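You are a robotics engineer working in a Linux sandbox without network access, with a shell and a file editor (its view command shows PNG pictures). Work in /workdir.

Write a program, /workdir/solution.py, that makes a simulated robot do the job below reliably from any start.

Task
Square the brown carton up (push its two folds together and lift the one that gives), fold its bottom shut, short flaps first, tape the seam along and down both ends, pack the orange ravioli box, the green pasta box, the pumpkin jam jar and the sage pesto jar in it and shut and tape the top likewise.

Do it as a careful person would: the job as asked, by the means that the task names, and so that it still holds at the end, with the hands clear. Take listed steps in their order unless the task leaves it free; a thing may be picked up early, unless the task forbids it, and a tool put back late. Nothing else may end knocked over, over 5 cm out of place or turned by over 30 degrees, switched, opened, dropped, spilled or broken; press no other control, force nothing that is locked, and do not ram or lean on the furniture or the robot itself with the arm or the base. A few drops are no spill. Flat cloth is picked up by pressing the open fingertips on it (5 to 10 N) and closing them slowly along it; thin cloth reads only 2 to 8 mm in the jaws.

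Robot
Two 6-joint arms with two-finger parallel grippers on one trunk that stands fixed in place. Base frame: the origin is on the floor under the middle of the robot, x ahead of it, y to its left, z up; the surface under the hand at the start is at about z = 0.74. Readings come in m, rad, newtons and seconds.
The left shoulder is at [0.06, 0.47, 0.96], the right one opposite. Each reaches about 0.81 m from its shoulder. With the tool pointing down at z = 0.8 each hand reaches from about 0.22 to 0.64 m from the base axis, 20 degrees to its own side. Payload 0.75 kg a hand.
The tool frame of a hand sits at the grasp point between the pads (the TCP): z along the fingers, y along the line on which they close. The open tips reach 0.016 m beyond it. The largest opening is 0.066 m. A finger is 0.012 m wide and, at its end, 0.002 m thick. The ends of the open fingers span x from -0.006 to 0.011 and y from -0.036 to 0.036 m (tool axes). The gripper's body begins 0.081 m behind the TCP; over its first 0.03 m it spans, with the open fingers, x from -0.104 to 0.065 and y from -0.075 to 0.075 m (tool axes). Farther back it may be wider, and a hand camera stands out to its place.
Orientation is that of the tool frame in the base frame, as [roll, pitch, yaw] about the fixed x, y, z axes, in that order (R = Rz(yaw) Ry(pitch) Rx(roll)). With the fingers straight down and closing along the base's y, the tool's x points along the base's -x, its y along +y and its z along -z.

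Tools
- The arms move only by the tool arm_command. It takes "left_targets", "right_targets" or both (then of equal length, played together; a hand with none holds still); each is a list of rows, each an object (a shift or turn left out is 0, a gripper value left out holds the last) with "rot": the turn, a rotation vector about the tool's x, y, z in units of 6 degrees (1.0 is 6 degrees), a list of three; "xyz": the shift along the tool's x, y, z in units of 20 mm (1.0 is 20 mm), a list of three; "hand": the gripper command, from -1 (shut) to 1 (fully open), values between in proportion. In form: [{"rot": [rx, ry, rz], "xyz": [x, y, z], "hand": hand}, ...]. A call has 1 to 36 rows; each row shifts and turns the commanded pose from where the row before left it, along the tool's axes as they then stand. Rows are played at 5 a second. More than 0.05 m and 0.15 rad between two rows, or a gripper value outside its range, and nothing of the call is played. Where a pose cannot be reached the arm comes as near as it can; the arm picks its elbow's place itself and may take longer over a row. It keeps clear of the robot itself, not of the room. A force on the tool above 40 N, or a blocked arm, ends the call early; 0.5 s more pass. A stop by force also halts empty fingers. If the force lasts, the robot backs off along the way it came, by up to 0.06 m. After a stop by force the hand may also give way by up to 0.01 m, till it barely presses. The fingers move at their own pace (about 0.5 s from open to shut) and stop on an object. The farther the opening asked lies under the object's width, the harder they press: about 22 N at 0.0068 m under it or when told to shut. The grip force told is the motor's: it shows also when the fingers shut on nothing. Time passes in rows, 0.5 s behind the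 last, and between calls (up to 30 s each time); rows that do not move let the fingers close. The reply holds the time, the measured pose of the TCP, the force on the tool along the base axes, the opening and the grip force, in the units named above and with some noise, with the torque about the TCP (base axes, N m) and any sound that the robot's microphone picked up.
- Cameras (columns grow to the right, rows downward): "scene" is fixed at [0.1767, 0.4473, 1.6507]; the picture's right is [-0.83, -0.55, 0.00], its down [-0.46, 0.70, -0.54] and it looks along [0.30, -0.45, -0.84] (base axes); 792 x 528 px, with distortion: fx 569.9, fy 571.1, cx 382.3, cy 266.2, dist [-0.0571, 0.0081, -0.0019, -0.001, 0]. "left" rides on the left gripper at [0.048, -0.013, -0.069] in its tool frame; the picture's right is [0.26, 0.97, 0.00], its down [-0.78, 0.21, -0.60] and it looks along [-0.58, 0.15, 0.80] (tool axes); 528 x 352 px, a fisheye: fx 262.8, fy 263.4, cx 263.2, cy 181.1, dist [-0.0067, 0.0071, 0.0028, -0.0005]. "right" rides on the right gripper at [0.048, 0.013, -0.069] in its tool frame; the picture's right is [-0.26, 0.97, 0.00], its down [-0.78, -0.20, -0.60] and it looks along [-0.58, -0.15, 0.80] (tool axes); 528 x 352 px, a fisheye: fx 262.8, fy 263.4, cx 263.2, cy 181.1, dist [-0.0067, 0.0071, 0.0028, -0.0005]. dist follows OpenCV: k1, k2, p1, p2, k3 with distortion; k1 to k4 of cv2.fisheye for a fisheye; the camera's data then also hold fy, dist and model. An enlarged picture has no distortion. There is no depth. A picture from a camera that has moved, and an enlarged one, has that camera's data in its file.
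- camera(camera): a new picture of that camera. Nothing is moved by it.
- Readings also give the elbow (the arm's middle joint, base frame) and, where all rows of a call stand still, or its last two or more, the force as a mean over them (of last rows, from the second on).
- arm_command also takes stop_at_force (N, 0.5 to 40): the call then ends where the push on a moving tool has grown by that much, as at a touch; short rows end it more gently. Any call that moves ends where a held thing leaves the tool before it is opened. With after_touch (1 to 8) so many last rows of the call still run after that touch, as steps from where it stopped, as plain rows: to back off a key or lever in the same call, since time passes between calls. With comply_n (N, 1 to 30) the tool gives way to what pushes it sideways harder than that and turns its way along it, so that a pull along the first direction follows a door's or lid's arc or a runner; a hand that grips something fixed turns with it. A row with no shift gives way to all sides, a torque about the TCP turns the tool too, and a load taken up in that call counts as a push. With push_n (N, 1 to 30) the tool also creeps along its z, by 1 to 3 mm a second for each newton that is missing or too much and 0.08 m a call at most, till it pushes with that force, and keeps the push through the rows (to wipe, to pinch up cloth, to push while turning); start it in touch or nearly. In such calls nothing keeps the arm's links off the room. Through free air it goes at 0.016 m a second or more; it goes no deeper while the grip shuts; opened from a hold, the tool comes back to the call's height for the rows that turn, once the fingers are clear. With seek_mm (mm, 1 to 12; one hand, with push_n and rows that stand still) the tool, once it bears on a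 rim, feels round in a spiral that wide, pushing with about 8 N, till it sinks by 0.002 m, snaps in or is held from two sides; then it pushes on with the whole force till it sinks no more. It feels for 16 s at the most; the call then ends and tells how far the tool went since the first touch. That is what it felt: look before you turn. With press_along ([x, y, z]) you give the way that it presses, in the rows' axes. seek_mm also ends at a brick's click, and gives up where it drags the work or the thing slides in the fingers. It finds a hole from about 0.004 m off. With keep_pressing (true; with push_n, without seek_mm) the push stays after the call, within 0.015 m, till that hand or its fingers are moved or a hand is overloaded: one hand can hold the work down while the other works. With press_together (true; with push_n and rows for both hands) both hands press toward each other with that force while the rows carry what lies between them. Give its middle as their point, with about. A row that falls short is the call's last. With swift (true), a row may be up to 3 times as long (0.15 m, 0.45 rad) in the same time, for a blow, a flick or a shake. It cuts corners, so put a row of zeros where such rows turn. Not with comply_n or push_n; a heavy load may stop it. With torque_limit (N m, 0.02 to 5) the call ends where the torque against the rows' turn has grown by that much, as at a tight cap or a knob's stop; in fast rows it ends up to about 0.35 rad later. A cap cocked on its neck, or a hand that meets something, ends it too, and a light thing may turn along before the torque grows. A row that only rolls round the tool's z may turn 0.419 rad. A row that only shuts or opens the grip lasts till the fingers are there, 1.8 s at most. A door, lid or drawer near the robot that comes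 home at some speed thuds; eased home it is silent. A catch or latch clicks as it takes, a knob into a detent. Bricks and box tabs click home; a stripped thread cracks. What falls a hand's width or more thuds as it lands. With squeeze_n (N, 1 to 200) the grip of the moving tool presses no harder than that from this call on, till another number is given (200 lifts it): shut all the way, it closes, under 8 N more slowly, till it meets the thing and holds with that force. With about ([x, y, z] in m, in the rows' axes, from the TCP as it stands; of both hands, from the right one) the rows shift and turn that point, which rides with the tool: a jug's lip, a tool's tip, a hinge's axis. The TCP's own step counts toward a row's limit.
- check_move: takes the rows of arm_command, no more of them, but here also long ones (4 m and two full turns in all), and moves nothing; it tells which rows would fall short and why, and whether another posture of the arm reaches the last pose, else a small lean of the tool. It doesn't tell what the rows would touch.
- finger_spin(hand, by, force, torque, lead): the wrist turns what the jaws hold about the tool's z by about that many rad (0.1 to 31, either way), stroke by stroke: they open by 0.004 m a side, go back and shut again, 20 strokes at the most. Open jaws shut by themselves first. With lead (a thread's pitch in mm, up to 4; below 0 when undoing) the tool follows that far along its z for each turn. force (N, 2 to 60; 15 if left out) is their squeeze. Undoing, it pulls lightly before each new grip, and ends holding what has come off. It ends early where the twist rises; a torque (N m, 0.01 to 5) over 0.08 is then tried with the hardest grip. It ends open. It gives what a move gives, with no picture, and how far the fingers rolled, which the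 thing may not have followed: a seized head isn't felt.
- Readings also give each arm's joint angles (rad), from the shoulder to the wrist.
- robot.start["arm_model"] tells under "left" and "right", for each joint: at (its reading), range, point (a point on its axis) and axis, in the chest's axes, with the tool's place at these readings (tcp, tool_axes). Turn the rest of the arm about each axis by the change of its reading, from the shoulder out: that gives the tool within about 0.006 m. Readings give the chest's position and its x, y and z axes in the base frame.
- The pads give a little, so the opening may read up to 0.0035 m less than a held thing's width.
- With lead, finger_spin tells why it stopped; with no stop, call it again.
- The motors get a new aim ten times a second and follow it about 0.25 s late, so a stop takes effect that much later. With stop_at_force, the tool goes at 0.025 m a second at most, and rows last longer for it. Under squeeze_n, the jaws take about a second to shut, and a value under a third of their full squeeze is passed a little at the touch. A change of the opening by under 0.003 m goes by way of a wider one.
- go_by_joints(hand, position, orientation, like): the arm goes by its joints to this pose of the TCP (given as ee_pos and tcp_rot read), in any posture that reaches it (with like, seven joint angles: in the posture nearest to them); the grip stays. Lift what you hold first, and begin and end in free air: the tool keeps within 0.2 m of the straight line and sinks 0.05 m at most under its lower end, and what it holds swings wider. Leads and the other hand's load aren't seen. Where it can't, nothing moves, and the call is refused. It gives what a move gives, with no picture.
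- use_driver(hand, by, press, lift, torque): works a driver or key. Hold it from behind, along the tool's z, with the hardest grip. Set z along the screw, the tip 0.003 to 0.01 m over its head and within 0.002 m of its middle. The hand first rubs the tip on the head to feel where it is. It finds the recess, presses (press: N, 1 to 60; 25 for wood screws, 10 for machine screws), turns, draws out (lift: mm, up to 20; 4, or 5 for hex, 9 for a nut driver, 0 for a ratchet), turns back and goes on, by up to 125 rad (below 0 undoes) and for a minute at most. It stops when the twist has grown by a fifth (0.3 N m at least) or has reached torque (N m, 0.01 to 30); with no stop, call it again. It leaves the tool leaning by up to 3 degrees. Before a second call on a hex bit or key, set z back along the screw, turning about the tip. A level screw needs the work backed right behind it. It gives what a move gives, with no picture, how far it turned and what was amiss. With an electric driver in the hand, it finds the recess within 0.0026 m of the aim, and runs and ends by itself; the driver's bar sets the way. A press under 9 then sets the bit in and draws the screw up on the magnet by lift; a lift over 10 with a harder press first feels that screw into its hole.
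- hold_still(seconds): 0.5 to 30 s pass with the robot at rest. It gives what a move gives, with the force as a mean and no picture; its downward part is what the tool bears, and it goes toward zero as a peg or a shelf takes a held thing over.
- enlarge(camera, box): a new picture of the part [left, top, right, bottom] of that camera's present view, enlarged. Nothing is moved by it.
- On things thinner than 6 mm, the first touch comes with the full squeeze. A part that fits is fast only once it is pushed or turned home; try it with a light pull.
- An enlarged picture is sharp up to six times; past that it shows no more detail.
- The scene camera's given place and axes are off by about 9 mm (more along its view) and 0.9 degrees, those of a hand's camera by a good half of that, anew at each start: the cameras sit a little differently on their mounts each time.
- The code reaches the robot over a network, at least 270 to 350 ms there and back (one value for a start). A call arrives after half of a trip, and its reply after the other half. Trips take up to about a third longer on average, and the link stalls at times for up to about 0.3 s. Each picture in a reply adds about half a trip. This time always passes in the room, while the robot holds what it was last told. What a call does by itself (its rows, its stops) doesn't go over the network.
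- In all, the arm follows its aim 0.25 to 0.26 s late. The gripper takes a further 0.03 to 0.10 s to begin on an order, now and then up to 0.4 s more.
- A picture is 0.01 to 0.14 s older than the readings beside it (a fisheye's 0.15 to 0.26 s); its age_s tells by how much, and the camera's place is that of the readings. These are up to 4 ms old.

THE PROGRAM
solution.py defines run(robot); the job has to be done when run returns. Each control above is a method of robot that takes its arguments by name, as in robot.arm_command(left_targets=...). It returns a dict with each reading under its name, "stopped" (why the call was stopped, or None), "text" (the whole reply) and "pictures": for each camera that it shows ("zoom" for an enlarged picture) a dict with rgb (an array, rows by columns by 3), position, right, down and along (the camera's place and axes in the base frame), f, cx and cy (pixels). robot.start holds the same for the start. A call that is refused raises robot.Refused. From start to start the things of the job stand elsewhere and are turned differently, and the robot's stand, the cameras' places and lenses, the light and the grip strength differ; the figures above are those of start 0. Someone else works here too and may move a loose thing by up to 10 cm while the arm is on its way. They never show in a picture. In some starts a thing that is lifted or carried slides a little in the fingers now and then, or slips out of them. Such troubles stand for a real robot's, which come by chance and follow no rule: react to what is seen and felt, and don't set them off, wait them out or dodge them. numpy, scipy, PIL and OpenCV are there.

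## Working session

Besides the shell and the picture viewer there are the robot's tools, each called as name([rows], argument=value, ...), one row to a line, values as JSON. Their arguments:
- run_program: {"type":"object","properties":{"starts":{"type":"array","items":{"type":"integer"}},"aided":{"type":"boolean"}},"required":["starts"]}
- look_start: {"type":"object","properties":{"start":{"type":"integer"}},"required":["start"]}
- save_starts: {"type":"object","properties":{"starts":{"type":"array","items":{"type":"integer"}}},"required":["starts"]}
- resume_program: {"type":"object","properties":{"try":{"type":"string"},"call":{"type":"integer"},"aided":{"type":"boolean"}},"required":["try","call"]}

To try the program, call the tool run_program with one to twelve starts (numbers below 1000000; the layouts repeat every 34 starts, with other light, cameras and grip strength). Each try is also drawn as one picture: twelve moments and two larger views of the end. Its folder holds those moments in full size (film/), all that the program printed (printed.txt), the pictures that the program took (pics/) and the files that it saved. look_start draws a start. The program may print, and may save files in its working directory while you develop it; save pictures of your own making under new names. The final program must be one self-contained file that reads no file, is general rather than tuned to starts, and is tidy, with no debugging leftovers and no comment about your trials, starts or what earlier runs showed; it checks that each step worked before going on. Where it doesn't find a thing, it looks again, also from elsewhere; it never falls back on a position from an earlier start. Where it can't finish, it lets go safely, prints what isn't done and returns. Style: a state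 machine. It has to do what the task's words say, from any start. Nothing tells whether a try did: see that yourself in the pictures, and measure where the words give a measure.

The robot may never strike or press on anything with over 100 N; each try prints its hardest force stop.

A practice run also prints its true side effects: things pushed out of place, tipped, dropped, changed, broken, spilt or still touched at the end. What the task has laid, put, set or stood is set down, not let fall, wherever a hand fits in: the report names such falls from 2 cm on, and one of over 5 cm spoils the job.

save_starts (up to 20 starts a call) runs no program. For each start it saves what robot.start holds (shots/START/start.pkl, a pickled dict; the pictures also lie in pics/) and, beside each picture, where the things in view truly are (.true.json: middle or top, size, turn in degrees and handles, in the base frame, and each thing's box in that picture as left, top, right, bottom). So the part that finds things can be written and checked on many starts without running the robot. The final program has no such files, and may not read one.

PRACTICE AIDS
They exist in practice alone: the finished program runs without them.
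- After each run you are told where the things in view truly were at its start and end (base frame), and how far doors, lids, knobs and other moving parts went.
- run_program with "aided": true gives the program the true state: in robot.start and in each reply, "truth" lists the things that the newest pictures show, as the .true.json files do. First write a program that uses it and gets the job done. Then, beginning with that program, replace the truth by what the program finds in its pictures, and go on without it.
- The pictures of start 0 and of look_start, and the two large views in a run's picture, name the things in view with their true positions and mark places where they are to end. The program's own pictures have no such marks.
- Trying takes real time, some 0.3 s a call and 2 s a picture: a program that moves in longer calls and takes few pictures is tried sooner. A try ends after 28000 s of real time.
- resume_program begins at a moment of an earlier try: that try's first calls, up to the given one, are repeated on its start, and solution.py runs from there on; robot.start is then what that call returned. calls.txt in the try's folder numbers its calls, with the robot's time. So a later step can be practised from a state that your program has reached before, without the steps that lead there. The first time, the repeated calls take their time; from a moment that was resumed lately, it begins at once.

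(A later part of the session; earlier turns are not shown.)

```bash
cd /workdir && wc -l src/*.py dev/*.py && cat mk && cat src/a_base.py
```

```text
   465 src/a_base.py
    13 src/b_look.py
   173 src/c_moves.py
   634 src/d_job.py
    82 dev/aid.py
    15 dev/e1.py
     7 dev/e10.py
    34 dev/e11.py
     8 dev/e12.py
    15 dev/e13.py
    24 dev/e14.py
     4 dev/e15.py
    19 dev/e16.py
    13 dev/e17.py
     9 dev/e18.py
     8 dev/e19.py
    15 dev/e2.py
    10 dev/e20.py
    17 dev/e21.py
    15 dev/e3.py
    11 dev/e4.py
    15 dev/e5.py
    10 dev/e6.py
    20 dev/e7.py
    40 dev/e8.py
    22 dev/e9.py
    27 dev/erect.py
    52 dev/fake.py
    24 dev/fake_eyes.py
    53 dev/flap.py
    23 dev/gun.py
    25 dev/gunpose.py
    23 dev/lay.py
   196 dev/lib0.py
    11 dev/log.py
    11 dev/mont.py
    14 dev/ortho.py
    15 dev/pics.py
    31 dev/reachflip.py
    21 dev/reachflip2.py
    13 dev/reachgun.py
    13 dev/reachtape.py
    17 dev/relay.py
    49 dev/truth_eyes.py
    22 dev/x1.py
    14 dev/x2.py
    44 dev/x3.py
  2396 total
#!/usr/bin/env python3
# mk [-r RUN STATE[:k]] [-s STOP] [-j JUMP] [-w watch,states] [-t] extra files...
import sys,glob,pickle,py_compile,os,base64
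os.chdir('/workdir'); a=sys.argv[1:]; head=''; eyes='src/b_eyes.py'
while a and a[0].startswith('-'):
    o=a.pop(0)
    if o=='-r':
        run=sorted(glob.glob(f'runs/{a.pop(0)}*'))[-1]; name,_,k=a.pop(0).partition(':')
        n,st,m=[s for s in pickle.load(open(run+'/log.pkl','rb'))['snap'] if s[1]==name][int(k or 0)]
        head+=f'RESUME={base64.b64encode(m)!r}\n'; print('resume',run,'call',n); open('tmp/resume','w').write(f'{run} {n}')
    if o=='-s': head+=f'STOP={a.pop(0)!r}\n'
    if o=='-j': head+=f'JUMP={a.pop(0)!r}\n'
    if o=='-w': head+=f'WATCH={a.pop(0).split(",")!r}\n'
    if o=='-t': eyes='dev/truth_eyes.py'
open('solution.py','w').write(''.join(open(f).read() for f in['src/a_base.py','src/b_look.py',eyes,'src/c_moves.py','src/d_job.py','dev/aid.py']+a)+head)
py_compile.compile('solution.py',doraise=True)
"""Erect a flat carton, tape its bottom, pack four goods into it and tape its top.

The file has four parts: geometry, the arms, the eyes, and the job's state machine.
Lengths are in metres and forces in newtons; joint angles are in radians, all others in degrees.
"""
import cv2
import numpy as np
from scipy.optimize import least_squares
from scipy.spatial.transform import Rotation

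# ------------------------------------------------------------------------------------ geometry

X, Y, Z = np.eye(3)
NONE = np.zeros(3)
TABLE = 0.74
BOARD = 0.008                               # the gift board's thickness

LENGTH, WIDTH, HEIGHT, FLAP, CARD = 0.22, 0.15, 0.101, 0.075, 0.0035
LYING = TABLE + WIDTH / 2 + CARD            # height of the carton's middle: on a long wall,
ON_FLAPS = TABLE + FLAP + HEIGHT / 2        # on its open top flaps,
UPRIGHT = TABLE + CARD + HEIGHT / 2         # on its shut bottom


class Trouble(Exception):
    """A step did not work."""


def sin(degrees):
    return np.sin(np.radians(degrees))


def cos(degrees):
    return np.cos(np.radians(degrees))


def norm(vector):
    return np.linalg.norm(vector, axis=-1)


def unit(vector):
    return np.asarray(vector, float) / norm(vector)


def level(vector):
    return np.array([vector[0], vector[1], 0.0])


def at_height(point, z):
    return np.array([point[0], point[1], z])


def heading(vector):
    return np.degrees(np.arctan2(vector[1], vector[0]))


def wrap(angle, period=360):
    return (angle + period / 2) % period - period / 2


def mix(a, b, s):
    return a + (b - a) * s


def ramp(s, begin, end):
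    """0 up to begin, 1 from end on, linear between."""
    return float(np.clip((s - begin) / (end - begin), 0, 1))


def rotation(vector):
    return cv2.Rodrigues(np.asarray(vector, float))[0]


def turn(axis, degrees):
    return rotation(unit(axis) * np.radians(degrees))


def turn_between(a, b):
    """Rotation vector, in the axes a, that takes them to the axes b."""
    return Rotation.from_matrix(a.T @ b).as_rotvec()


def tool_axes(along, camera_side):
    along = unit(along)
    x = unit(camera_side - along * (along @ camera_side))
    return np.column_stack([x, np.cross(along, x), along])


def leaning(side, degrees):
    """Tool axes with the wrist leant from upright toward side, the camera under it."""
    return tool_axes(-Z * cos(degrees) - side * sin(degrees), side * cos(degrees) - Z * sin(degrees))


class Place:
    """Middle and heading of a thing: u is its level axis at that heading, v the one to its left."""

    def __init__(self, middle, yaw):
        self.middle = np.array(middle, float)
        self.yaw = float(yaw)
        self.axes = turn(Z, yaw)
        self.u, self.v = self.axes[:, 0], self.axes[:, 1]

    def point(self, u=0.0, v=0.0, up=0.0):
        return self.middle + self.axes @ [u, v, up]

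    def local(self, point):
        return (point - self.middle) @ self.axes

    def toward(self, other, s):
        return Place(mix(self.middle, other.middle, s), mix(self.yaw, other.yaw, s))

    def near(self, other, distance, degrees):
        return norm(level(self.middle - other.middle)) < distance and abs(self.yaw - other.yaw) < degrees


class Carton(Place):
    """The carton: v runs along its seam. A flap's angle is 0 when it stands up and 90 when it is shut.

    Its stance is the height of its middle: LYING, ON_FLAPS or UPRIGHT. Its corner is 2 when it is flat and 90 when it
    is square. The flaps are the upper ones, in the order near, far, left, right.
    """

    def __init__(self, place, stance, corner=90.0, flaps=(0, 0, 0, 0)):
        super().__init__(at_height(place.middle, stance), place.yaw)
        self.stance, self.corner, self.flaps = stance, corner, np.array(flaps, float)

    def at(self, place):
        return Carton(place, self.stance, self.corner, self.flaps)


class Good(Place):
    """A thing to be packed, of a size along its own axes."""

    def __init__(self, name, middle, yaw):
        super().__init__(middle, yaw)
        self.name, self.round = name, "jar" in name
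        self.size = np.array([0.05, 0.05, 0.048] if self.round else [0.11, 0.052, 0.04])


# ---------------------------------------------------------------------------------------- arms

TIP = np.array([0, 0, 0.016])               # the fingertips, in the tool's axes
OPEN = 0.066
WRIST = 0.1997                              # from the wrist to the TCP
FOREARM = 0.3
LONGEST = 0.58                              # from the shoulder to the wrist, short of a straight arm
LEAST_BEND = 0.16
UPPER_ARM = np.array([0.06, 0, 0.3])
LOW = np.array([-3.054, -1.815, 0.035, -3.054, -1.8326, -3.054])
HIGH = np.array([3.054, 1.2217, 3.107, 3.054, 2.199, 3.054])
STIFFNESS = np.array([170, 265, 227, 75, 37, 15.0])                 # N m for each radian of lag
FRICTION = np.array([0.003, 0.015, 0.008, 0.003, 0.005, 0.005])     # lag of a moving joint
FLANGE = turn(Y, -90) @ np.diag([-1.0, 1, -1])
FAST, EASY, SLOW = 0.04, 0.018, 0.007       # paces: the way made in one row


class Aim:
    """Where a hand's working point is to be, how the tool is turned, the force to put out, and the opening."""

    def __init__(self, point, axes, force=NONE, opening=None):
        self.point, self.axes, self.force = np.array(point, float), axes, np.array(force, float)
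        self.opening = opening

    def moved(self, shift, force=NONE):
        return Aim(self.point + shift, self.axes, force, self.opening)

    def opened(self, opening):
        return Aim(self.point, self.axes, self.force, opening)

    def toward(self, other, s):
        axes = self.axes @ rotation(turn_between(self.axes, other.axes) * s)
        return Aim(mix(self.point, other.point, s), axes, mix(self.force, other.force, s), other.opening)


class Arm:
    """One arm: its kinematics, its readings, and what it was last told."""

    def __init__(self, name):
        self.name = name
        self.side = 1 if name == "left" else -1
        self.shoulder = np.array([0.06, 0.47 * self.side, 0.96])
        self.work = TIP                     # the point that aims refer to, in the tool's axes
        self.sag = np.zeros(6)              # lag of the joints that is not friction
        self.drag = np.zeros(6)             # the way each joint last moved, -1 to 1

    def read(self, reply):
        self.tcp = np.array(reply[self.name + "_ee_pos"])
        self.axes = Rotation.from_euler("xyz", reply[self.name + "_tcp_rot"]).as_matrix()
        self.joints = np.delete(reply[self.name + "_joint angles"], 2)
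        self.force = np.array(reply[self.name + "_force"])
        self.opening = reply[self.name + "_grip_width"]

    @property
    def point(self):
        return self.tcp + self.axes @ self.work

    def restart(self):
        """Take the measured pose as the commanded one, as the robot does after a stop."""
        self.sent = (self.tcp, self.axes)
        self.planned = self.joints
        self.aim = Aim(self.point, self.axes)

    def work_at(self, point):
        self.aim = self.aim.moved(self.aim.axes @ (point - self.work), self.aim.force)
        self.work = point

    def chain(self, q):
        """TCP, tool axes, elbow, wrist and the six joint axes at the joint angles q."""
        base = rotation(-self.side * q[0] * Z)
        elbow = self.shoulder + base @ rotation(q[1] * Y) @ UPPER_ARM
        fore = base @ rotation((q[1] + q[2] - np.pi / 2) * Y)
        wrist = elbow + FOREARM * fore[:, 0]
        rolled = fore @ rotation(-self.side * q[3] * X)
        axes = rolled @ rotation(q[4] * Y) @ rotation(-self.side * q[5] * X) @ FLANGE
        hinges = [-self.side * Z, base[:, 1], base[:, 1], -self.side * fore[:, 0], rolled[:, 1],
                  -self.side * axes[:, 2]]
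        return wrist + WRIST * axes[:, 2], axes, elbow, wrist, hinges

    def aim_at(self, q):
        tcp, axes = self.chain(q)[:2]
        return Aim(tcp + axes @ self.work, axes)

    def to_wrist(self, aim):
        return aim.point - aim.axes @ (self.work + WRIST * Z) - self.shoulder

    def stretch(self, aim):
        """Distance of the wrist from the shoulder."""
        return norm(self.to_wrist(aim))

    def forearm(self, aim):
        """The first three joints' angles for an aim, and the forearm's axes."""
        wrist = self.to_wrist(aim)
        upper = norm(UPPER_ARM)
        span = min(norm(wrist), upper + FOREARM - 0.006)
        azimuth = np.arctan2(wrist[1], wrist[0])
        rise = np.arctan2(wrist[2], norm(wrist[:2]))
        up = rise + np.arccos((upper ** 2 + span ** 2 - FOREARM ** 2) / (2 * upper * span))
        shoulder = np.pi / 2 - up - np.arctan2(UPPER_ARM[0], UPPER_ARM[2])
        pitch = np.arctan2(upper * np.sin(up) - span * np.sin(rise), span * np.cos(rise) - upper * np.cos(up))
        return ([-self.side * azimuth, shoulder, pitch - shoulder + np.pi / 2],
                rotation(azimuth * Z) @ rotation(pitch * Y))

    def eased(self, aim):
        """The aim with the hand leant just so far that neither the elbow nor the wrist is straight."""
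        for _ in range(40):
            wrist, fore = self.to_wrist(aim), self.forearm(aim)[1]
            hand = aim.axes[:, 2] @ fore
            if norm(wrist) > LONGEST:
                hinge = np.cross(aim.point - self.shoulder, wrist)
            elif norm(hand[1:]) < LEAST_BEND:
                hinge = np.copysign(1, hand[1]) * fore[:, 2]
            else:
                break
            aim = Aim(aim.point, turn(hinge, 1) @ aim.axes, aim.force, aim.opening)
        return aim

    def postures(self, aim):
        """The joint angles for an aim, with the wrist bent either way."""
        aim = self.eased(aim)
        joints, fore = self.forearm(aim)
        hand = fore.T @ aim.axes @ FLANGE.T
        twist, roll = np.arctan2(hand[1, 0], -hand[2, 0]), np.arctan2(hand[0, 1], hand[0, 2])
        bend = np.arccos(np.clip(hand[0, 0], -1, 1))
        return [np.array([*joints, -self.side * wrap(twist + flip, 2 * np.pi), sign * bend,
                          -self.side * wrap(roll + flip, 2 * np.pi)]) for flip, sign in ((0, 1), (np.pi, -1))]

    def solve(self, aim, near):
        both = [near + wrap(q - near, 2 * np.pi) for q in self.postures(aim)]
        return min(both, key=lambda q: np.abs(q - near).sum())

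    def track(self, aims, q):
        """Joint angles along a row of aims, beginning near q."""
        path = []
        for aim in aims:
            q = self.solve(aim, q)
            path.append(q)

    def room(self, aims, q=None):
        """How far a row of aims keeps the arm from its joints' ends, from straight joints and from its own base."""
        path = self.track(aims, self.postures(aims[0])[0] if q is None else q)
        wrists = np.array([self.to_wrist(aim) for aim in aims])
        return min((path - LOW).min(), (HIGH - path).min(), np.abs(path[:, 4]).min() - 0.2,
                   3 * (norm(wrists[:, :2]).min() - 0.12), 4 * (0.62 - norm(wrists).max()))

    def entry(self, aims):
        """The posture at the first aim from which the others can be followed, the usual one if it will do."""
        usual, flipped = self.postures(aims[0])
        return flipped if min(self.room(aims, flipped), 0.05) > self.room(aims, usual) + 0.1 else usual

    def jacobian(self, q):
        """How the working point shifts and the tool turns with each joint."""
        tcp, axes, elbow, wrist, hinges = self.chain(q)
        levers = tcp + axes @ self.work - np.array([self.shoulder, self.shoulder, elbow, wrist, wrist, wrist])
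        return np.hstack([np.cross(hinges, levers), hinges]).T

    def row(self, q, aim):
        """The next row toward the joint angles q, led by the arm's lag and by the force of the aim."""
        self.drag = np.clip(self.drag + (q - self.planned) / 0.004, -1, 1)
        self.planned, self.aim = q, aim
        led = q + self.sag + FRICTION * self.drag + aim.force @ self.jacobian(q)[:3] / STIFFNESS
        tcp, axes = self.chain(np.clip(led, LOW + 0.01, HIGH - 0.01))[:2]
        shift, spin = self.sent[1].T @ (tcp - self.sent[0]), turn_between(self.sent[1], axes)
        share = 1 / max(1, norm(shift) / 0.049, norm(spin) / 0.148)
        self.sent = (self.sent[0] + self.sent[1] @ shift * share, self.sent[1] @ rotation(spin * share))
        row = {"xyz": (shift * share / 0.02).tolist(), "rot": (np.degrees(spin * share) / 6).tolist()}
        if aim.opening is not None:
            row["hand"] = float(np.clip(2 * aim.opening / OPEN - 1, -1, 1))
        return row

    def adopt_wrist(self):
        """Near a straight wrist the robot may bend it the other way than planned."""
        if abs(self.joints[3] - self.planned[3]) > np.pi / 2:
            self.planned = self.solve(self.aim, self.joints)
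            self.sag[3:] = 0

    def learn(self, gain):
        """Lead the joints further by what the arm fell short of its plan, but not along the force it puts out."""
        goal, weights = self.aim_at(self.planned), np.array([1, 1, 1, 0.2, 0.2, 0.2])
        push = self.aim.force / max(norm(self.aim.force), 1)
        short = goal.point - self.point
        miss = weights * np.concatenate([short - push * (push @ short), self.axes @ turn_between(self.axes, goal.axes)])
        slope = weights[:, None] * self.jacobian(self.planned)
        step = np.linalg.solve(slope.T @ slope + 0.02 ** 2 * np.eye(6), slope.T @ miss)
        self.sag = np.clip(self.sag + gain * step, -0.1, 0.1)


class Rig:
    """Both arms, moved along paths. Where a pair is taken it is (left, right), None for a hand at rest."""

    def __init__(self, robot):
        self.robot = robot
        self.arms = self.left, self.right = Arm("left"), Arm("right")
        self.sounds = ""
        for arm in self.arms:
            arm.read(robot.start)
            arm.restart()

    def call(self, control, **arguments):
        reply = getattr(self.robot, control)(**arguments)
        if "left_ee_pos" in reply:
            for arm in self.arms:
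                arm.read(reply)
        self.sounds += "".join(line for line in reply["text"].splitlines() if line.startswith("heard"))
        return reply

    def wait(self, seconds):
        parts = int(np.ceil(seconds / 30))
        for _ in range(parts):
            self.call("hold_still", seconds=max(0.5, seconds / parts))

    @staticmethod
    def smoothed(paths):
        """The paths with rows added where a joint would turn too fast."""
        joints = {arm: np.array([arm.planned] + [q for q, _ in path]) for arm, path in paths.items()}
        largest = np.max([np.abs(np.diff(q, axis=0)).max(axis=1) for q in joints.values()], axis=0)
        parts = np.maximum(1, np.ceil(largest / 0.17)).astype(int)
        return {arm: [(mix(q[k], q[k + 1], (part + 1) / count), paths[arm][k][1])
                      for k, count in enumerate(parts) for part in range(count)] for arm, q in joints.items()}

    def play(self, paths, learn=0.0, **options):
        """Play rows of (joint angles, aim) for the arms in paths; False if the robot stopped early."""
        paths = self.smoothed(paths)
        for first in range(0, max(map(len, paths.values())), 36):
            targets = {arm.name + "_targets": [arm.row(*step) for step in path[first:first + 36]]
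                       for arm, path in paths.items()}
            reply = self.call("arm_command", **targets, **options)
            if reply["stopped"] or "out of reach" in reply["text"]:
                for arm in paths:
                    arm.restart()
                return False
        for arm in paths:
            arm.adopt_wrist()
            arm.learn(learn)
        return True

    @staticmethod
    def timing(path, pace):
        """The values of s at which to take rows from path(s), a pair of aims for s from 0 to 1."""
        marks = np.linspace(0, 1, 25)
        pairs = [path(s) for s in marks]
        costs = [max(max(norm(b.point - a.point) + norm(b.force - a.force) * 0.0012,
                         norm(turn_between(a.axes, b.axes)) * max(0.2, pace / 0.13))
                     for a, b in zip(*two) if a) for two in zip(pairs, pairs[1:])]
        spent = np.concatenate([[0], np.cumsum(costs) + 1e-9 * marks[1:]])
        return np.interp(np.linspace(0, spent[-1], max(2, int(np.ceil(spent[-1] / pace))) + 1)[1:], spent, marks)

    def follow(self, path, pace=EASY, **options):
        """Move along path(s), a pair of aims for s from 0 to 1."""
        pairs = [path(s) for s in self.timing(path, pace)]
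        return self.play({arm: list(zip(arm.track(aims, arm.planned), aims))
                          for arm, aims in zip(self.arms, zip(*pairs)) if aims[0]}, **options)

    def insist(self, path, parts, pace=EASY, learn=0.7, **options):
        """Follow a path in parts, leading the arms further after each by what a load held them back."""
        return all(self.follow(lambda s: path((part + s) / parts), pace, learn=learn, **options)
                   for part in range(parts))

    def go(self, *pairs, pace=EASY, **options):
        """Move in straight lines through pairs of aims."""
        stops = [[arm.aim if aim else None for arm, aim in zip(self.arms, pairs[0])], *pairs]

        def path(s):
            leg = min(int(s * len(pairs)), len(pairs) - 1)
            return [a and a.toward(b, s * len(pairs) - leg) for a, b in zip(stops[leg], stops[leg + 1])]
        return self.follow(path, pace, **options)

    def travel(self, *pairs, **options):
        """Move through free air. A stop may be a false reading, a second one is not."""
        if not (self.go(*pairs, **options) or self.go(pairs[-1], **{**options, "pace": SLOW})):
            raise Trouble("something is in a hand's way")

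    def reach(self, *pairs, within=0.003, **options):
        """Move through free air, and make up for what is missing at the end."""
        self.travel(*pairs, learn=1.0, **options)
        for _ in range(2):
            if any(aim and norm(arm.point - aim.point) > within for arm, aim in zip(self.arms, pairs[-1])):
                self.travel(pairs[-1], learn=0.7)

    def bear(self, pair, force, depth=0.024):
        """Lower the hands from a pair of aims till each reads an upward force; False if one finds nothing."""
        pair = [aim and aim.moved(NONE, aim.force + Z * (5.5 - force)) for aim in pair]
        for _ in np.arange(0, depth, 0.003):
            self.go(pair, pace=SLOW)
            pair = [aim.moved(-0.003 * Z, aim.force) if aim and arm.force[2] < force else None
                    for arm, aim in zip(self.arms, pair)]
            if not any(pair):
                return True
        return False

    def swing(self, postures, openings=(None, None)):
        """Move through free air by the joints, to a pair of postures."""
        for arm, q in zip(self.arms, postures):
            if q is not None and q[4] * arm.planned[4] < 0:
                self.flip_wrist(arm, q)
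        moves = [(arm, arm.planned, q, opening) for arm, q, opening in zip(self.arms, postures, openings)
                 if q is not None]
        marks = self.timing(lambda s: [arm.aim_at(mix(begin, end, s)) for arm, begin, end, _ in moves], FAST)
        return self.play({arm: [(q, arm.aim_at(q).opened(opening)) for q in mix(begin, end, marks[:, None])]
                          for arm, begin, end, opening in moves}, learn=1.0)

    def flip_wrist(self, arm, q):
        tcp, axes = arm.chain(q)[:2]
        self.call("go_by_joints", hand=arm.name, position=tcp.tolist(), like=np.insert(q, 2, 0).tolist(),
                  orientation=Rotation.from_matrix(axes).as_euler("xyz").tolist())
        arm.restart()
        arm.sent = (tcp, axes)

    def only(self, arm, aim):
        return [aim if other is arm else None for other in self.arms]

    def enter(self, *pairs):
        """Swing to the first of some pairs of aims, in postures from which the others can be followed."""
        postures = [arm.entry(aims) if aims[0] else None for arm, aims in zip(self.arms, zip(*pairs))]
        if not any(self.swing(postures, [aim and aim.opening for aim in pairs[0]]) for _ in range(2)):
            raise Trouble("something is in an arm's way")

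    def grip(self, arm, opening, rows=4, **options):
        return self.play({arm: [(arm.planned, arm.aim.opened(opening))] * rows}, **options)

    def rise(self, z, arms=None):
        """Lift the hands straight up till their working points are no lower than z."""
        pair = [arm.aim.moved(Z * (z - arm.aim.point[2])) if arm in (arms or self.arms) and arm.aim.point[2] < z - 0.005
                else None for arm in self.arms]
        if any(pair):
            self.travel(pair, pace=FAST, learn=1.0)
```

```bash
cd /workdir && cat src/b_look.py src/c_moves.py dev/truth_eyes.py dev/aid.py
```

```text
# ---------------------------------------------------------------------------------------- eyes

def viewing(arm, target, distance):
    """The hand's camera on a target, which then shows in the part of the picture that the fingers leave free."""
    side = unit(level(arm.shoulder - target))

    def aim(lean):
        axes = leaning(side, lean)
        camera = target - distance * axes @ [-0.33, 0.08 * arm.side, 0.94]
        return Aim(camera + axes @ (arm.work - [0.048, -0.013 * arm.side, -0.069]), axes, opening=OPEN)
    return aim(max(range(-10, 41, 2), key=lambda lean: min(arm.room([aim(lean)]), 0.3) - 0.001 * abs(lean - 15)))


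# ------------------------------------------------------------------------------- hands on the carton

CLEAR = 1.03                                # fingertips this high pass over everything on the table
SQUEEZE = 13
GRIP_DEPTH = 0.019                          # from the top of a good down to the fingertips
PACKING_LEAN = 5
HALF = LENGTH / 2 + CARD                    # from the carton's middle to the outside of an end wall
GUN_GRIP = np.array([-0.05, -0.0167, 0])    # on the handle, in the gun's axes
ROLLED_OVER = np.array([0, 0, 1.3, 0, 1.4, 2.8])


def lifted(pair, height):
    return [aim and aim.moved(Z * height) for aim in pair]


def raised(pair, z=CLEAR):
    return [aim and aim.moved(Z * max(0, z - aim.point[2])) for aim in pair]


def samples(path, count=12):
    return [path(s) for s in np.linspace(0, 1, count + 1)]


def resting(arm):
    return Aim([0.27, 0.42 * arm.side, 1.05], leaning(-X, 0), opening=OPEN)


def diagonal(angle):
    """Distance between the two folds of the flat carton when its corners have opened to an angle."""
    return np.sqrt(LENGTH ** 2 + WIDTH ** 2 + 2 * LENGTH * WIDTH * cos(angle))


def on_flat(flat, up, force=0.0):
    """A fingertip of each hand on the flat carton."""
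    return [Aim(at_height(flat.point(0, along), TABLE + 0.011 + up), leaning(np.sign(along) * flat.v, lean), -Z * force, 0.0)
            for along, lean in ((0.155, 25), (-0.09, 5))]


def on_folds(fold, v, angle, tilt, force):
    """Both hands on the folds of a carton opened to an angle, its left fold lifted by a tilt."""
    slope = angle - tilt
    crease = fold - v * LENGTH
    left = crease + v * LENGTH * cos(tilt) + Z * (LENGTH * sin(tilt) + 0.011 * ramp(angle, 40, 90))
    right = at_height(crease - v * (WIDTH * cos(slope) + 0.011),
                      TABLE + CARD + WIDTH * sin(slope) - mix(0.006, 0.014, ramp(angle, 10, 60)))
    push = unit(left - right) * force
    return (Aim(left, leaning(v, np.clip(slope - 33, 19, 52)), -0.6 * push, 0.04),
            Aim(right, leaning(-v, max(15, tilt - 30)), push, 0.04))


def on_ends(box, gap=0.0, force=0.0):
    """The open fingertips of both hands against the end walls."""
    return [Aim(box.point(0, side * (HALF + 0.004 + gap), 0.018), leaning(side * box.v, 31), -side * box.v * force, OPEN)
            for side in (1, -1)]


def on_pivots(place, roll, gap=0.0, force=0.0):
    """The shut fingertips edge on against the end walls, rolled about the level line through a place."""
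    pair = []
    for side, first, last in ((1, 22, 31), (-1, 26, 36)):
        slope = mix(first, last, roll / 180) * cos(roll) - side * 8 * sin(roll)
        axes = turn(place.v, -roll) @ leaning(side * place.v, 90 - slope) @ turn(Z, -90)
        pair.append(Aim(place.point(0, side * (HALF + 0.001 + gap)), axes, -side * place.v * force, 0.0))
    return pair


def by_flap(place, tilt, slant, opening=None):
    """The right jaws across the edge of a long flap, which is level at a tilt of 0 and upright at 90."""
    axes = place.axes @ turn(Y, tilt) @ tool_axes([cos(slant), sin(slant), 0], -Y)
    return None, Aim(place.middle, axes, opening=opening)


def on_flap(hinge, inward, angle, radius, off):
    """A point off the outer face of a flap that is folded inward from upright by an angle."""
    return hinge + radius * (Z * cos(angle) + inward * sin(angle)) + off * (Z * sin(angle) - inward * cos(angle))


def on_short_flaps(box, angle, off):
    """The shut fingers on both short flaps, turned so that they pass between the long ones."""
    pair = []
    for side in (1, -1):
        axes = leaning(side * box.v, mix(32, 17, ramp(angle, 80, 145))) @ turn(Z, -90 * side)
        hinge = box.point(0, side * LENGTH / 2, HEIGHT / 2 - CARD)
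        pair.append(Aim(on_flap(hinge, -side * box.v, angle, 0.044, off), axes, opening=0.0))
    return pair


def on_near_corner(far, corner, gap=0.0):
    """The shut left fingertips on the left wall, near the corner that is opposite the middle of the far wall."""
    point = far.point(-0.13 * sin(corner), 0.13 * cos(corner) + HALF + gap, 0.025)
    return Aim(point, leaning(far.v, 42), opening=0.0), None


def on_far_flap(box, angle, off):
    """The nearer fingertip of the open left hand on the far flap."""
    hinge = box.point(WIDTH / 2 + 0.034, 0.06 + 0.015 * ramp(angle, 60, 90), HEIGHT / 2)
    point = on_flap(hinge, -box.u, angle, mix(0.06, 0.05, ramp(angle, 30, 90)), off)
    return Aim(point, leaning(box.v, 36), opening=OPEN), None


def on_near_flap(box, angle, off):
    """Both right fingertips on the near flap."""
    point = on_flap(box.point(-WIDTH / 2, 0, HEIGHT / 2), box.u, angle, mix(0.06, 0.05, ramp(angle, 30, 90)), off)
    return None, Aim(point, leaning(-box.u, mix(12, 24, ramp(angle, 0, 60))), opening=0.04)


def between_short_flaps(box, up, opening):
    """The right fingers in the gap between the short flaps' ends, clear of both long flaps."""
    return Aim(box.point(-0.024, 0, HEIGHT / 2 + up), leaning(-box.u, 10), opening=opening)


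def in_long_flaps(box, angle, off):
    """The shut fingers inside the long flaps, bent outward by an angle: the left at the near one."""
    near, far = (on_flap(box.point(side * WIDTH / 2, 0, HEIGHT / 2), side * box.u, angle, 0.056, off) for side in (-1, 1))
    return (Aim(near, leaning(box.v, mix(42, 50, ramp(angle, 20, 80))), opening=0.0),
            Aim(far, leaning(-box.v, 25), opening=0.0))


def astride_seam(box, angle, off):
    """The left fingertips across the left end of the seam, the farther one on the far flap."""
    opening = mix(OPEN, 0.052, ramp(angle, 50, 90))
    point = on_flap(box.point(WIDTH / 2 - opening / 2, 0.08, HEIGHT / 2), -box.u, angle, 0.048, off)
    return Aim(point, leaning(box.v, 42), opening=opening), None


def beside_seam(box, off):
    """The shut left fingers on the far flap, leant out of the tape gun's way."""
    point = box.point(0.052, 0.02, HEIGHT / 2 + CARD + off)
    return Aim(point, leaning(turn(Z, 50) @ box.u, 50), opening=0.0), None


class Hold:
    """How the tape gun sits in the right hand: its axes and its roller's middle, in the tool's axes."""

    def __init__(self, axes, roller):
        self.axes, self.roller = axes, np.array(roller, float)

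    def aim(self, box, along, up, rake):
        """The roller over the seam, up from the carton's top; the handle is raked forward by an angle."""
        nose = -Z * cos(rake) - box.v * sin(rake)
        gun = turn(box.v, -2) @ np.column_stack([nose, np.cross(-box.u, nose), -box.u])
        return Aim(box.point(0, along, HEIGHT / 2 + CARD + up), gun @ self.axes.T)


def on_gun(arm, gun):
    """The jaws from above across the tape gun's handle, rolled over so that the camera is on the side of its nose."""
    aim = Aim(gun.point(*GUN_GRIP) - Z * (TIP[2] + 0.001), leaning(gun.u, 0), opening=0.05)
    beyond = max(0, arm.solve(aim, ROLLED_OVER)[5] - 3.0)
    return Aim(aim.point, turn(Z, np.degrees(beyond)) @ aim.axes, opening=0.05)


def hand_corners(aim):
    """The outermost points of the fingers, the gripper's rail, its motor and its camera."""
    corners = [[x, y, -0.091] for x in (-0.022, 0.022) for y in (-0.075, 0.075)]
    corners += [[x, y, -0.1] for x in (-0.112, 0.065) for y in (-0.021, 0.021)]
    corners += [[0, side * y, z] for side in (-1, 1) for y, z in ((0.036, 0), (0.05, -0.05))]
    return aim.point + np.array(corners) @ aim.axes.T


def on_good(good, side, lean, sideways=0.0):
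    """The open jaws across a good, the wrist leant toward a side that is square to the closing line."""
    axes = leaning(side, lean) @ turn(X, sideways)
    point = at_height(good.middle, good.middle[2] + good.size[2] / 2 - GRIP_DEPTH - 0.004 * sin(lean) - 0.02 * sin(abs(sideways)))
    return Aim(point + level(axes[:, 2]) * 0.008, axes, opening=OPEN)


def in_carton(box, good, across, along, lean):
    """The right hand with a good just over the carton's floor, the wrist leant away from the nearer end wall."""
    axes = turn(box.u, np.copysign(lean, along)) @ leaning(-box.u, PACKING_LEAN)
    height = (good.size[2] - GRIP_DEPTH) * cos(lean) + good.size[1] / 2 * sin(lean)
    return Aim(at_height(box.point(across, along), TABLE + 2 * CARD + height + 0.001), axes)


class Eyes:
    def __init__(self, rig): self.rig=rig
    def snap(self,c='scene'): self.rig.call('camera',camera=c)
    def look(self,*targets,distance=0.42,scene=True):
        rig=self.rig; rig.rise(CLEAR,[a for a,t in zip(rig.arms,targets) if t is not None])
        rig.enter([None if t is None else viewing(a,np.array(t),distance) for a,t in zip(rig.arms,targets)])
        T={}
        for c in [a.name for a,t in zip(rig.arms,targets) if t is not None]+['scene']*scene: self.snap(c); T.update(TRUTH)
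        TRUTH.update(T)
    def glance(self):
        self.snap('left'); self.snap('right')
    def board_and_gun(self):
        self.look([0.43,0.2,0.76],[0.42,-0.52,0.77],distance=0.45,scene=False)
        t=SEEN['gift board']; g=SEEN['red tape gun']; return Place(at_height(t['centre'],TABLE),t['yaw']),Place(g['centre'],g['yaw'])
    def table_edge(self,flat): return min(0.31,flat.middle[0]-0.15)
    def carton(self,guess,arms=None):
        flat=guess.corner<40; t=at_height(guess.middle,TABLE) if flat else guess.middle+0.02*Z
        self.look(*[t if a in (arms or self.rig.arms) else None for a in self.rig.arms],distance=0.52 if flat else 0.42); b=true_box()
        if b is None: raise Trouble('carton unseen')
        if abs(b.middle[2]-(guess.stance if guess.stance!=LYING else TABLE+0.004+0.075*sin(corner())))>0.015: raise Trouble('carton height')
        c=Carton(b,guess.stance,corner(),guess.flaps)
        for n,x in TRUTH.items():
            if 'flap' in n and guess.stance!=LYING and x['pivot'][2]>guess.stance:
                l=c.local(np.array(x['pivot'])); c.flaps[(0 if l[0]<0 else 1) if 'front' in n or 'back' in n else (2 if l[1]>0 else 3)]=x['now']
        print('   carton',mm(b.middle),round(b.yaw),'off',mm(c.middle-guess.middle)[:2],round(b.yaw-guess.yaw),round(c.corner),c.flaps.round().astype(int))
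        return c
    def goods(self,names,board):
        self.look(board.point(0,-0.04,0.03),None,distance=0.42,scene=False); self.rig.enter((resting(self.rig.left),None))
        return {n:Good(n,SEEN[n]['centre'],SEEN[n]['yaw']) for n in names}
    def good(self,g,arm):
        self.snap(arm.name); n=Good(g.name,SEEN[g.name]['centre'],SEEN[g.name]['yaw'])
        if norm(n.middle-g.middle)>0.005: print('MOVED',mm(n.middle-g.middle))
        return n
    def gun(self,guess):
        self.look(None,guess.middle,distance=0.36,scene=False); t=SEEN['red tape gun']; print('   gun',mm(t['centre']-guess.middle),round(t['yaw']-guess.yaw),t['tilt']); return Place(t['centre'],t['yaw'])
    def gun_in_hand(self):
        for c in('right','scene','left'):
            self.snap(c)
            if 'red tape gun' in TRUTH: h=true_hold(self.rig.right); print('   hold',mm(h.roller)); return h
        print('gun unseen'); return Hold(turn(Z,180)@turn(Y,47)@np.diag([-1.,1,-1]),[0.137,0.044,0.135])


def corner():
    for T in(TRUTH,SEEN):
        for k in('left','right'):
            if f'brown carton {k} wall' in T: return T[f'brown carton {k} wall']['now']
    return 85


# ---- development only
import pickle, base64
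np.set_printoptions(precision=3, suppress=True, linewidth=200)
import builtins
def print(*a):
    with open('out.txt','a') as f: builtins.print(*a,file=f)
SHOWGOODS=[0]; LOG=[]; SNAP=[]; TRUTH={}; SEEN={}; COUNT=[0]
def mm(p): return (np.array(p)*1000).round().astype(int)
def pack(o):
    if isinstance(o,(Place,Aim,Hold)) or type(o).__name__ in globals().get('PLAIN',()): return {'__c':type(o).__name__,**{k:pack(v) for k,v in vars(o).items()}}
    if isinstance(o,dict): return {k:pack(v) for k,v in o.items()}
    if isinstance(o,(list,tuple)): return type(o)(pack(v) for v in o)
    return o
def unpack(o):
    if isinstance(o,dict) and '__c' in o:
        x=object.__new__(globals()[o['__c']]); vars(x).update({k:unpack(v) for k,v in o.items() if k!='__c'}); return x
    if isinstance(o,dict): return {k:unpack(v) for k,v in o.items()}
    if isinstance(o,(list,tuple)): return type(o)(unpack(v) for v in o)
    return o
def memory(job):
    own=lambda o:pack({k:v for k,v in vars(o).items() if not isinstance(v,(Rig,Arm,Eyes)) and k!='robot'})
    return pickle.dumps({'job':own(job),'eyes':own(job.eyes),'left':own(job.left),'right':own(job.right),'n':COUNT[0],'seen':SEEN})
_call=Rig.call
def call(self,control,**k):
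    r=_call(self,control,**k); COUNT[0]+=1
    if 'truth' in r and r.get('pictures'): TRUTH.clear(); TRUTH.update({t['name']:t for t in r['truth']}); SEEN.update(TRUTH)
    LOG.append((COUNT[0],control,{a:b for a,b in k.items() if not a.endswith('targets')},{a:b for a,b in r.items() if a!='pictures'},{a.name:(a.aim.point,a.point,a.sag) for a in self.arms}))
    odd=[l[:140] for l in r['text'].split('\n') if l and not l.startswith(('left_','right_','chest','clock','stopped: None','stopped: no','stops so far','pic','left joints','right joints'))]
    if control in('arm_command','go_by_joints') and (odd or r['stopped']): print('  !',COUNT[0],[o for o in odd if not o.startswith('stopped')],(r['stopped'] or '')[:90])
    if 'clock' in r: self.clock=r['clock']
    return r
Rig.call=call
def true_box():
    T=TRUTH; g=lambda k:T.get('brown carton'+k); W=[np.array(g(k)['centre']) if g(k) else None for k in('',' back wall',' left wall',' right wall')]
    if all(w is None for w in W): return None
    if g('') and g('')['tilt']<30 or g('') and g('')['tilt']>150: v=turn(Z,g('')['yaw'])@-X
    elif W[2] is not None and W[3] is not None: v=unit(level(W[2]-W[3]))
    elif g(''): v=turn(Z,g('')['yaw'])@-X
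    else:
        k=[k for k in(' back wall',' left wall',' right wall') if g(k)][0]; v=unit(level(np.array(g(k)['centre'])-g(k)['pivot'])+1e-9)
        if k!=' back wall': v=np.cross(Z,v)
    if v@[-0.4,0.9,0]<0: v=-v
    if W[2] is not None and W[3] is not None: c=(W[2]+W[3])/2
    elif W[0] is not None and W[1] is not None: c=(W[0]+W[1])/2
    else: return None
    return Place(c,heading(v)-90)
def status():
    s=''.join(f" {''.join(w[0] for w in n.split()[2:])}={x['now']:.0f}" for n,x in sorted(TRUTH.items()) if 'now' in x and (abs(x['now'])>1.5) and not ('bottom' in n and abs(x['now']-90)<1.5 or 'wall' in n and abs(x['now']-89.5)<1) and 'back wall' not in n and 'right wall' not in n)
    b=true_box()
    if b: s+=''.join(f" {n[:2]}{mm(b.local(x['centre']))}t{x.get('tilt',0):.0f}" for n,x in TRUTH.items() if n in BERTHS and SHOWGOODS[0] and norm(b.local(x['centre'])[:2])<0.13)
    k=TRUTH.get('brown carton',{})
    return s+(f" | {mm(b.middle)} {b.yaw:.0f}" if b else ' | ?')+f" t{k.get('tilt')}"
def note(self,tag,*v):
    SHOWGOODS[0]=tag=='out'
    if tag not in globals().get('QUIET',()) and self.state in globals().get('WATCH',(self.state,)):
        self.rig.call('camera',camera='scene')
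        print(f"[{COUNT[0]}] {tag}",*[mm(x) if np.abs(x).max()<2 else np.round(x) for x in v],*([gunline(self),status().split('|')[1]] if gunline(self) else [status(),'e',*[mm(a.point-a.aim.point) for a in self.rig.arms]]))
def gunline(self):
    if self.right.work is TIP or np.allclose(self.right.work,TIP) or 'red tape gun' not in TRUTH: return ''
    h=true_hold(self.right); b=true_box() or self.box; r=self.right.tcp+self.right.axes@h.roller
    g=TRUTH['red tape gun']; d=unit(np.array(g['centre'])-g['handles'][0]); rake=np.degrees(np.arctan2(-d@b.v,-d[2]))-10.6
    return f"roller {mm(b.local(r)-Z*0.054)} rake {rake:.0f} tw {wrap(heading(d)-heading(-b.v)):.0f},{g['tilt']} slip {mm(h.roller-self.right.work)} F{np.round(self.right.force@b.axes).astype(int)}"
def true_hold(arm):
    g=TRUTH['red tape gun']; p,R=arm.tcp,arm.axes; c=R.T@(np.array(g['centre'])-p); hd=R.T@(np.array(g['handles'][0])-p); d=unit(c-hd)
    G=turn(Z,180)@rotation(Y*np.arctan2(d[2],d[0]))@np.diag([-1.,1,-1]); G=G@rotation(Z*(np.arcsin(d@G[:,1])-np.arctan2(0.0167,0.0893)))
    return Hold(G,(c+hd)/2+G@(GUN_ROLLER-[-0.0446,-0.0083,0]))
Job.note=note
def run(robot):
    job=Job(robot); SEEN.update({t['name']:t for t in robot.start.get('truth',[])}); job.rig.clock=robot.start['clock']
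    if 'RESUME' in globals():
        m=pickle.loads(base64.b64decode(RESUME)); COUNT[0]=m['n']; SEEN.update(m['seen'])
        for k,o in(('job',job),('eyes',job.eyes),('left',job.left),('right',job.right)): vars(o).update(unpack(m[k]))
    if 'JUMP' in globals(): job.state=JUMP
    try:
        while job.state and not (job.state==globals().get('STOP') and SNAP):
            SNAP.append((COUNT[0],job.state,memory(job))); was=job.state; job.step(); SHOWGOODS[0]=0
            print(f'== {was} done [{COUNT[0]}] {job.rig.clock:.0f}s',status())
        SNAP.append((COUNT[0],job.state,memory(job)))
    except Trouble as t: print('TROUBLE',t)
    finally: pickle.dump({'log':LOG,'snap':SNAP},open('log.pkl','wb'))
```

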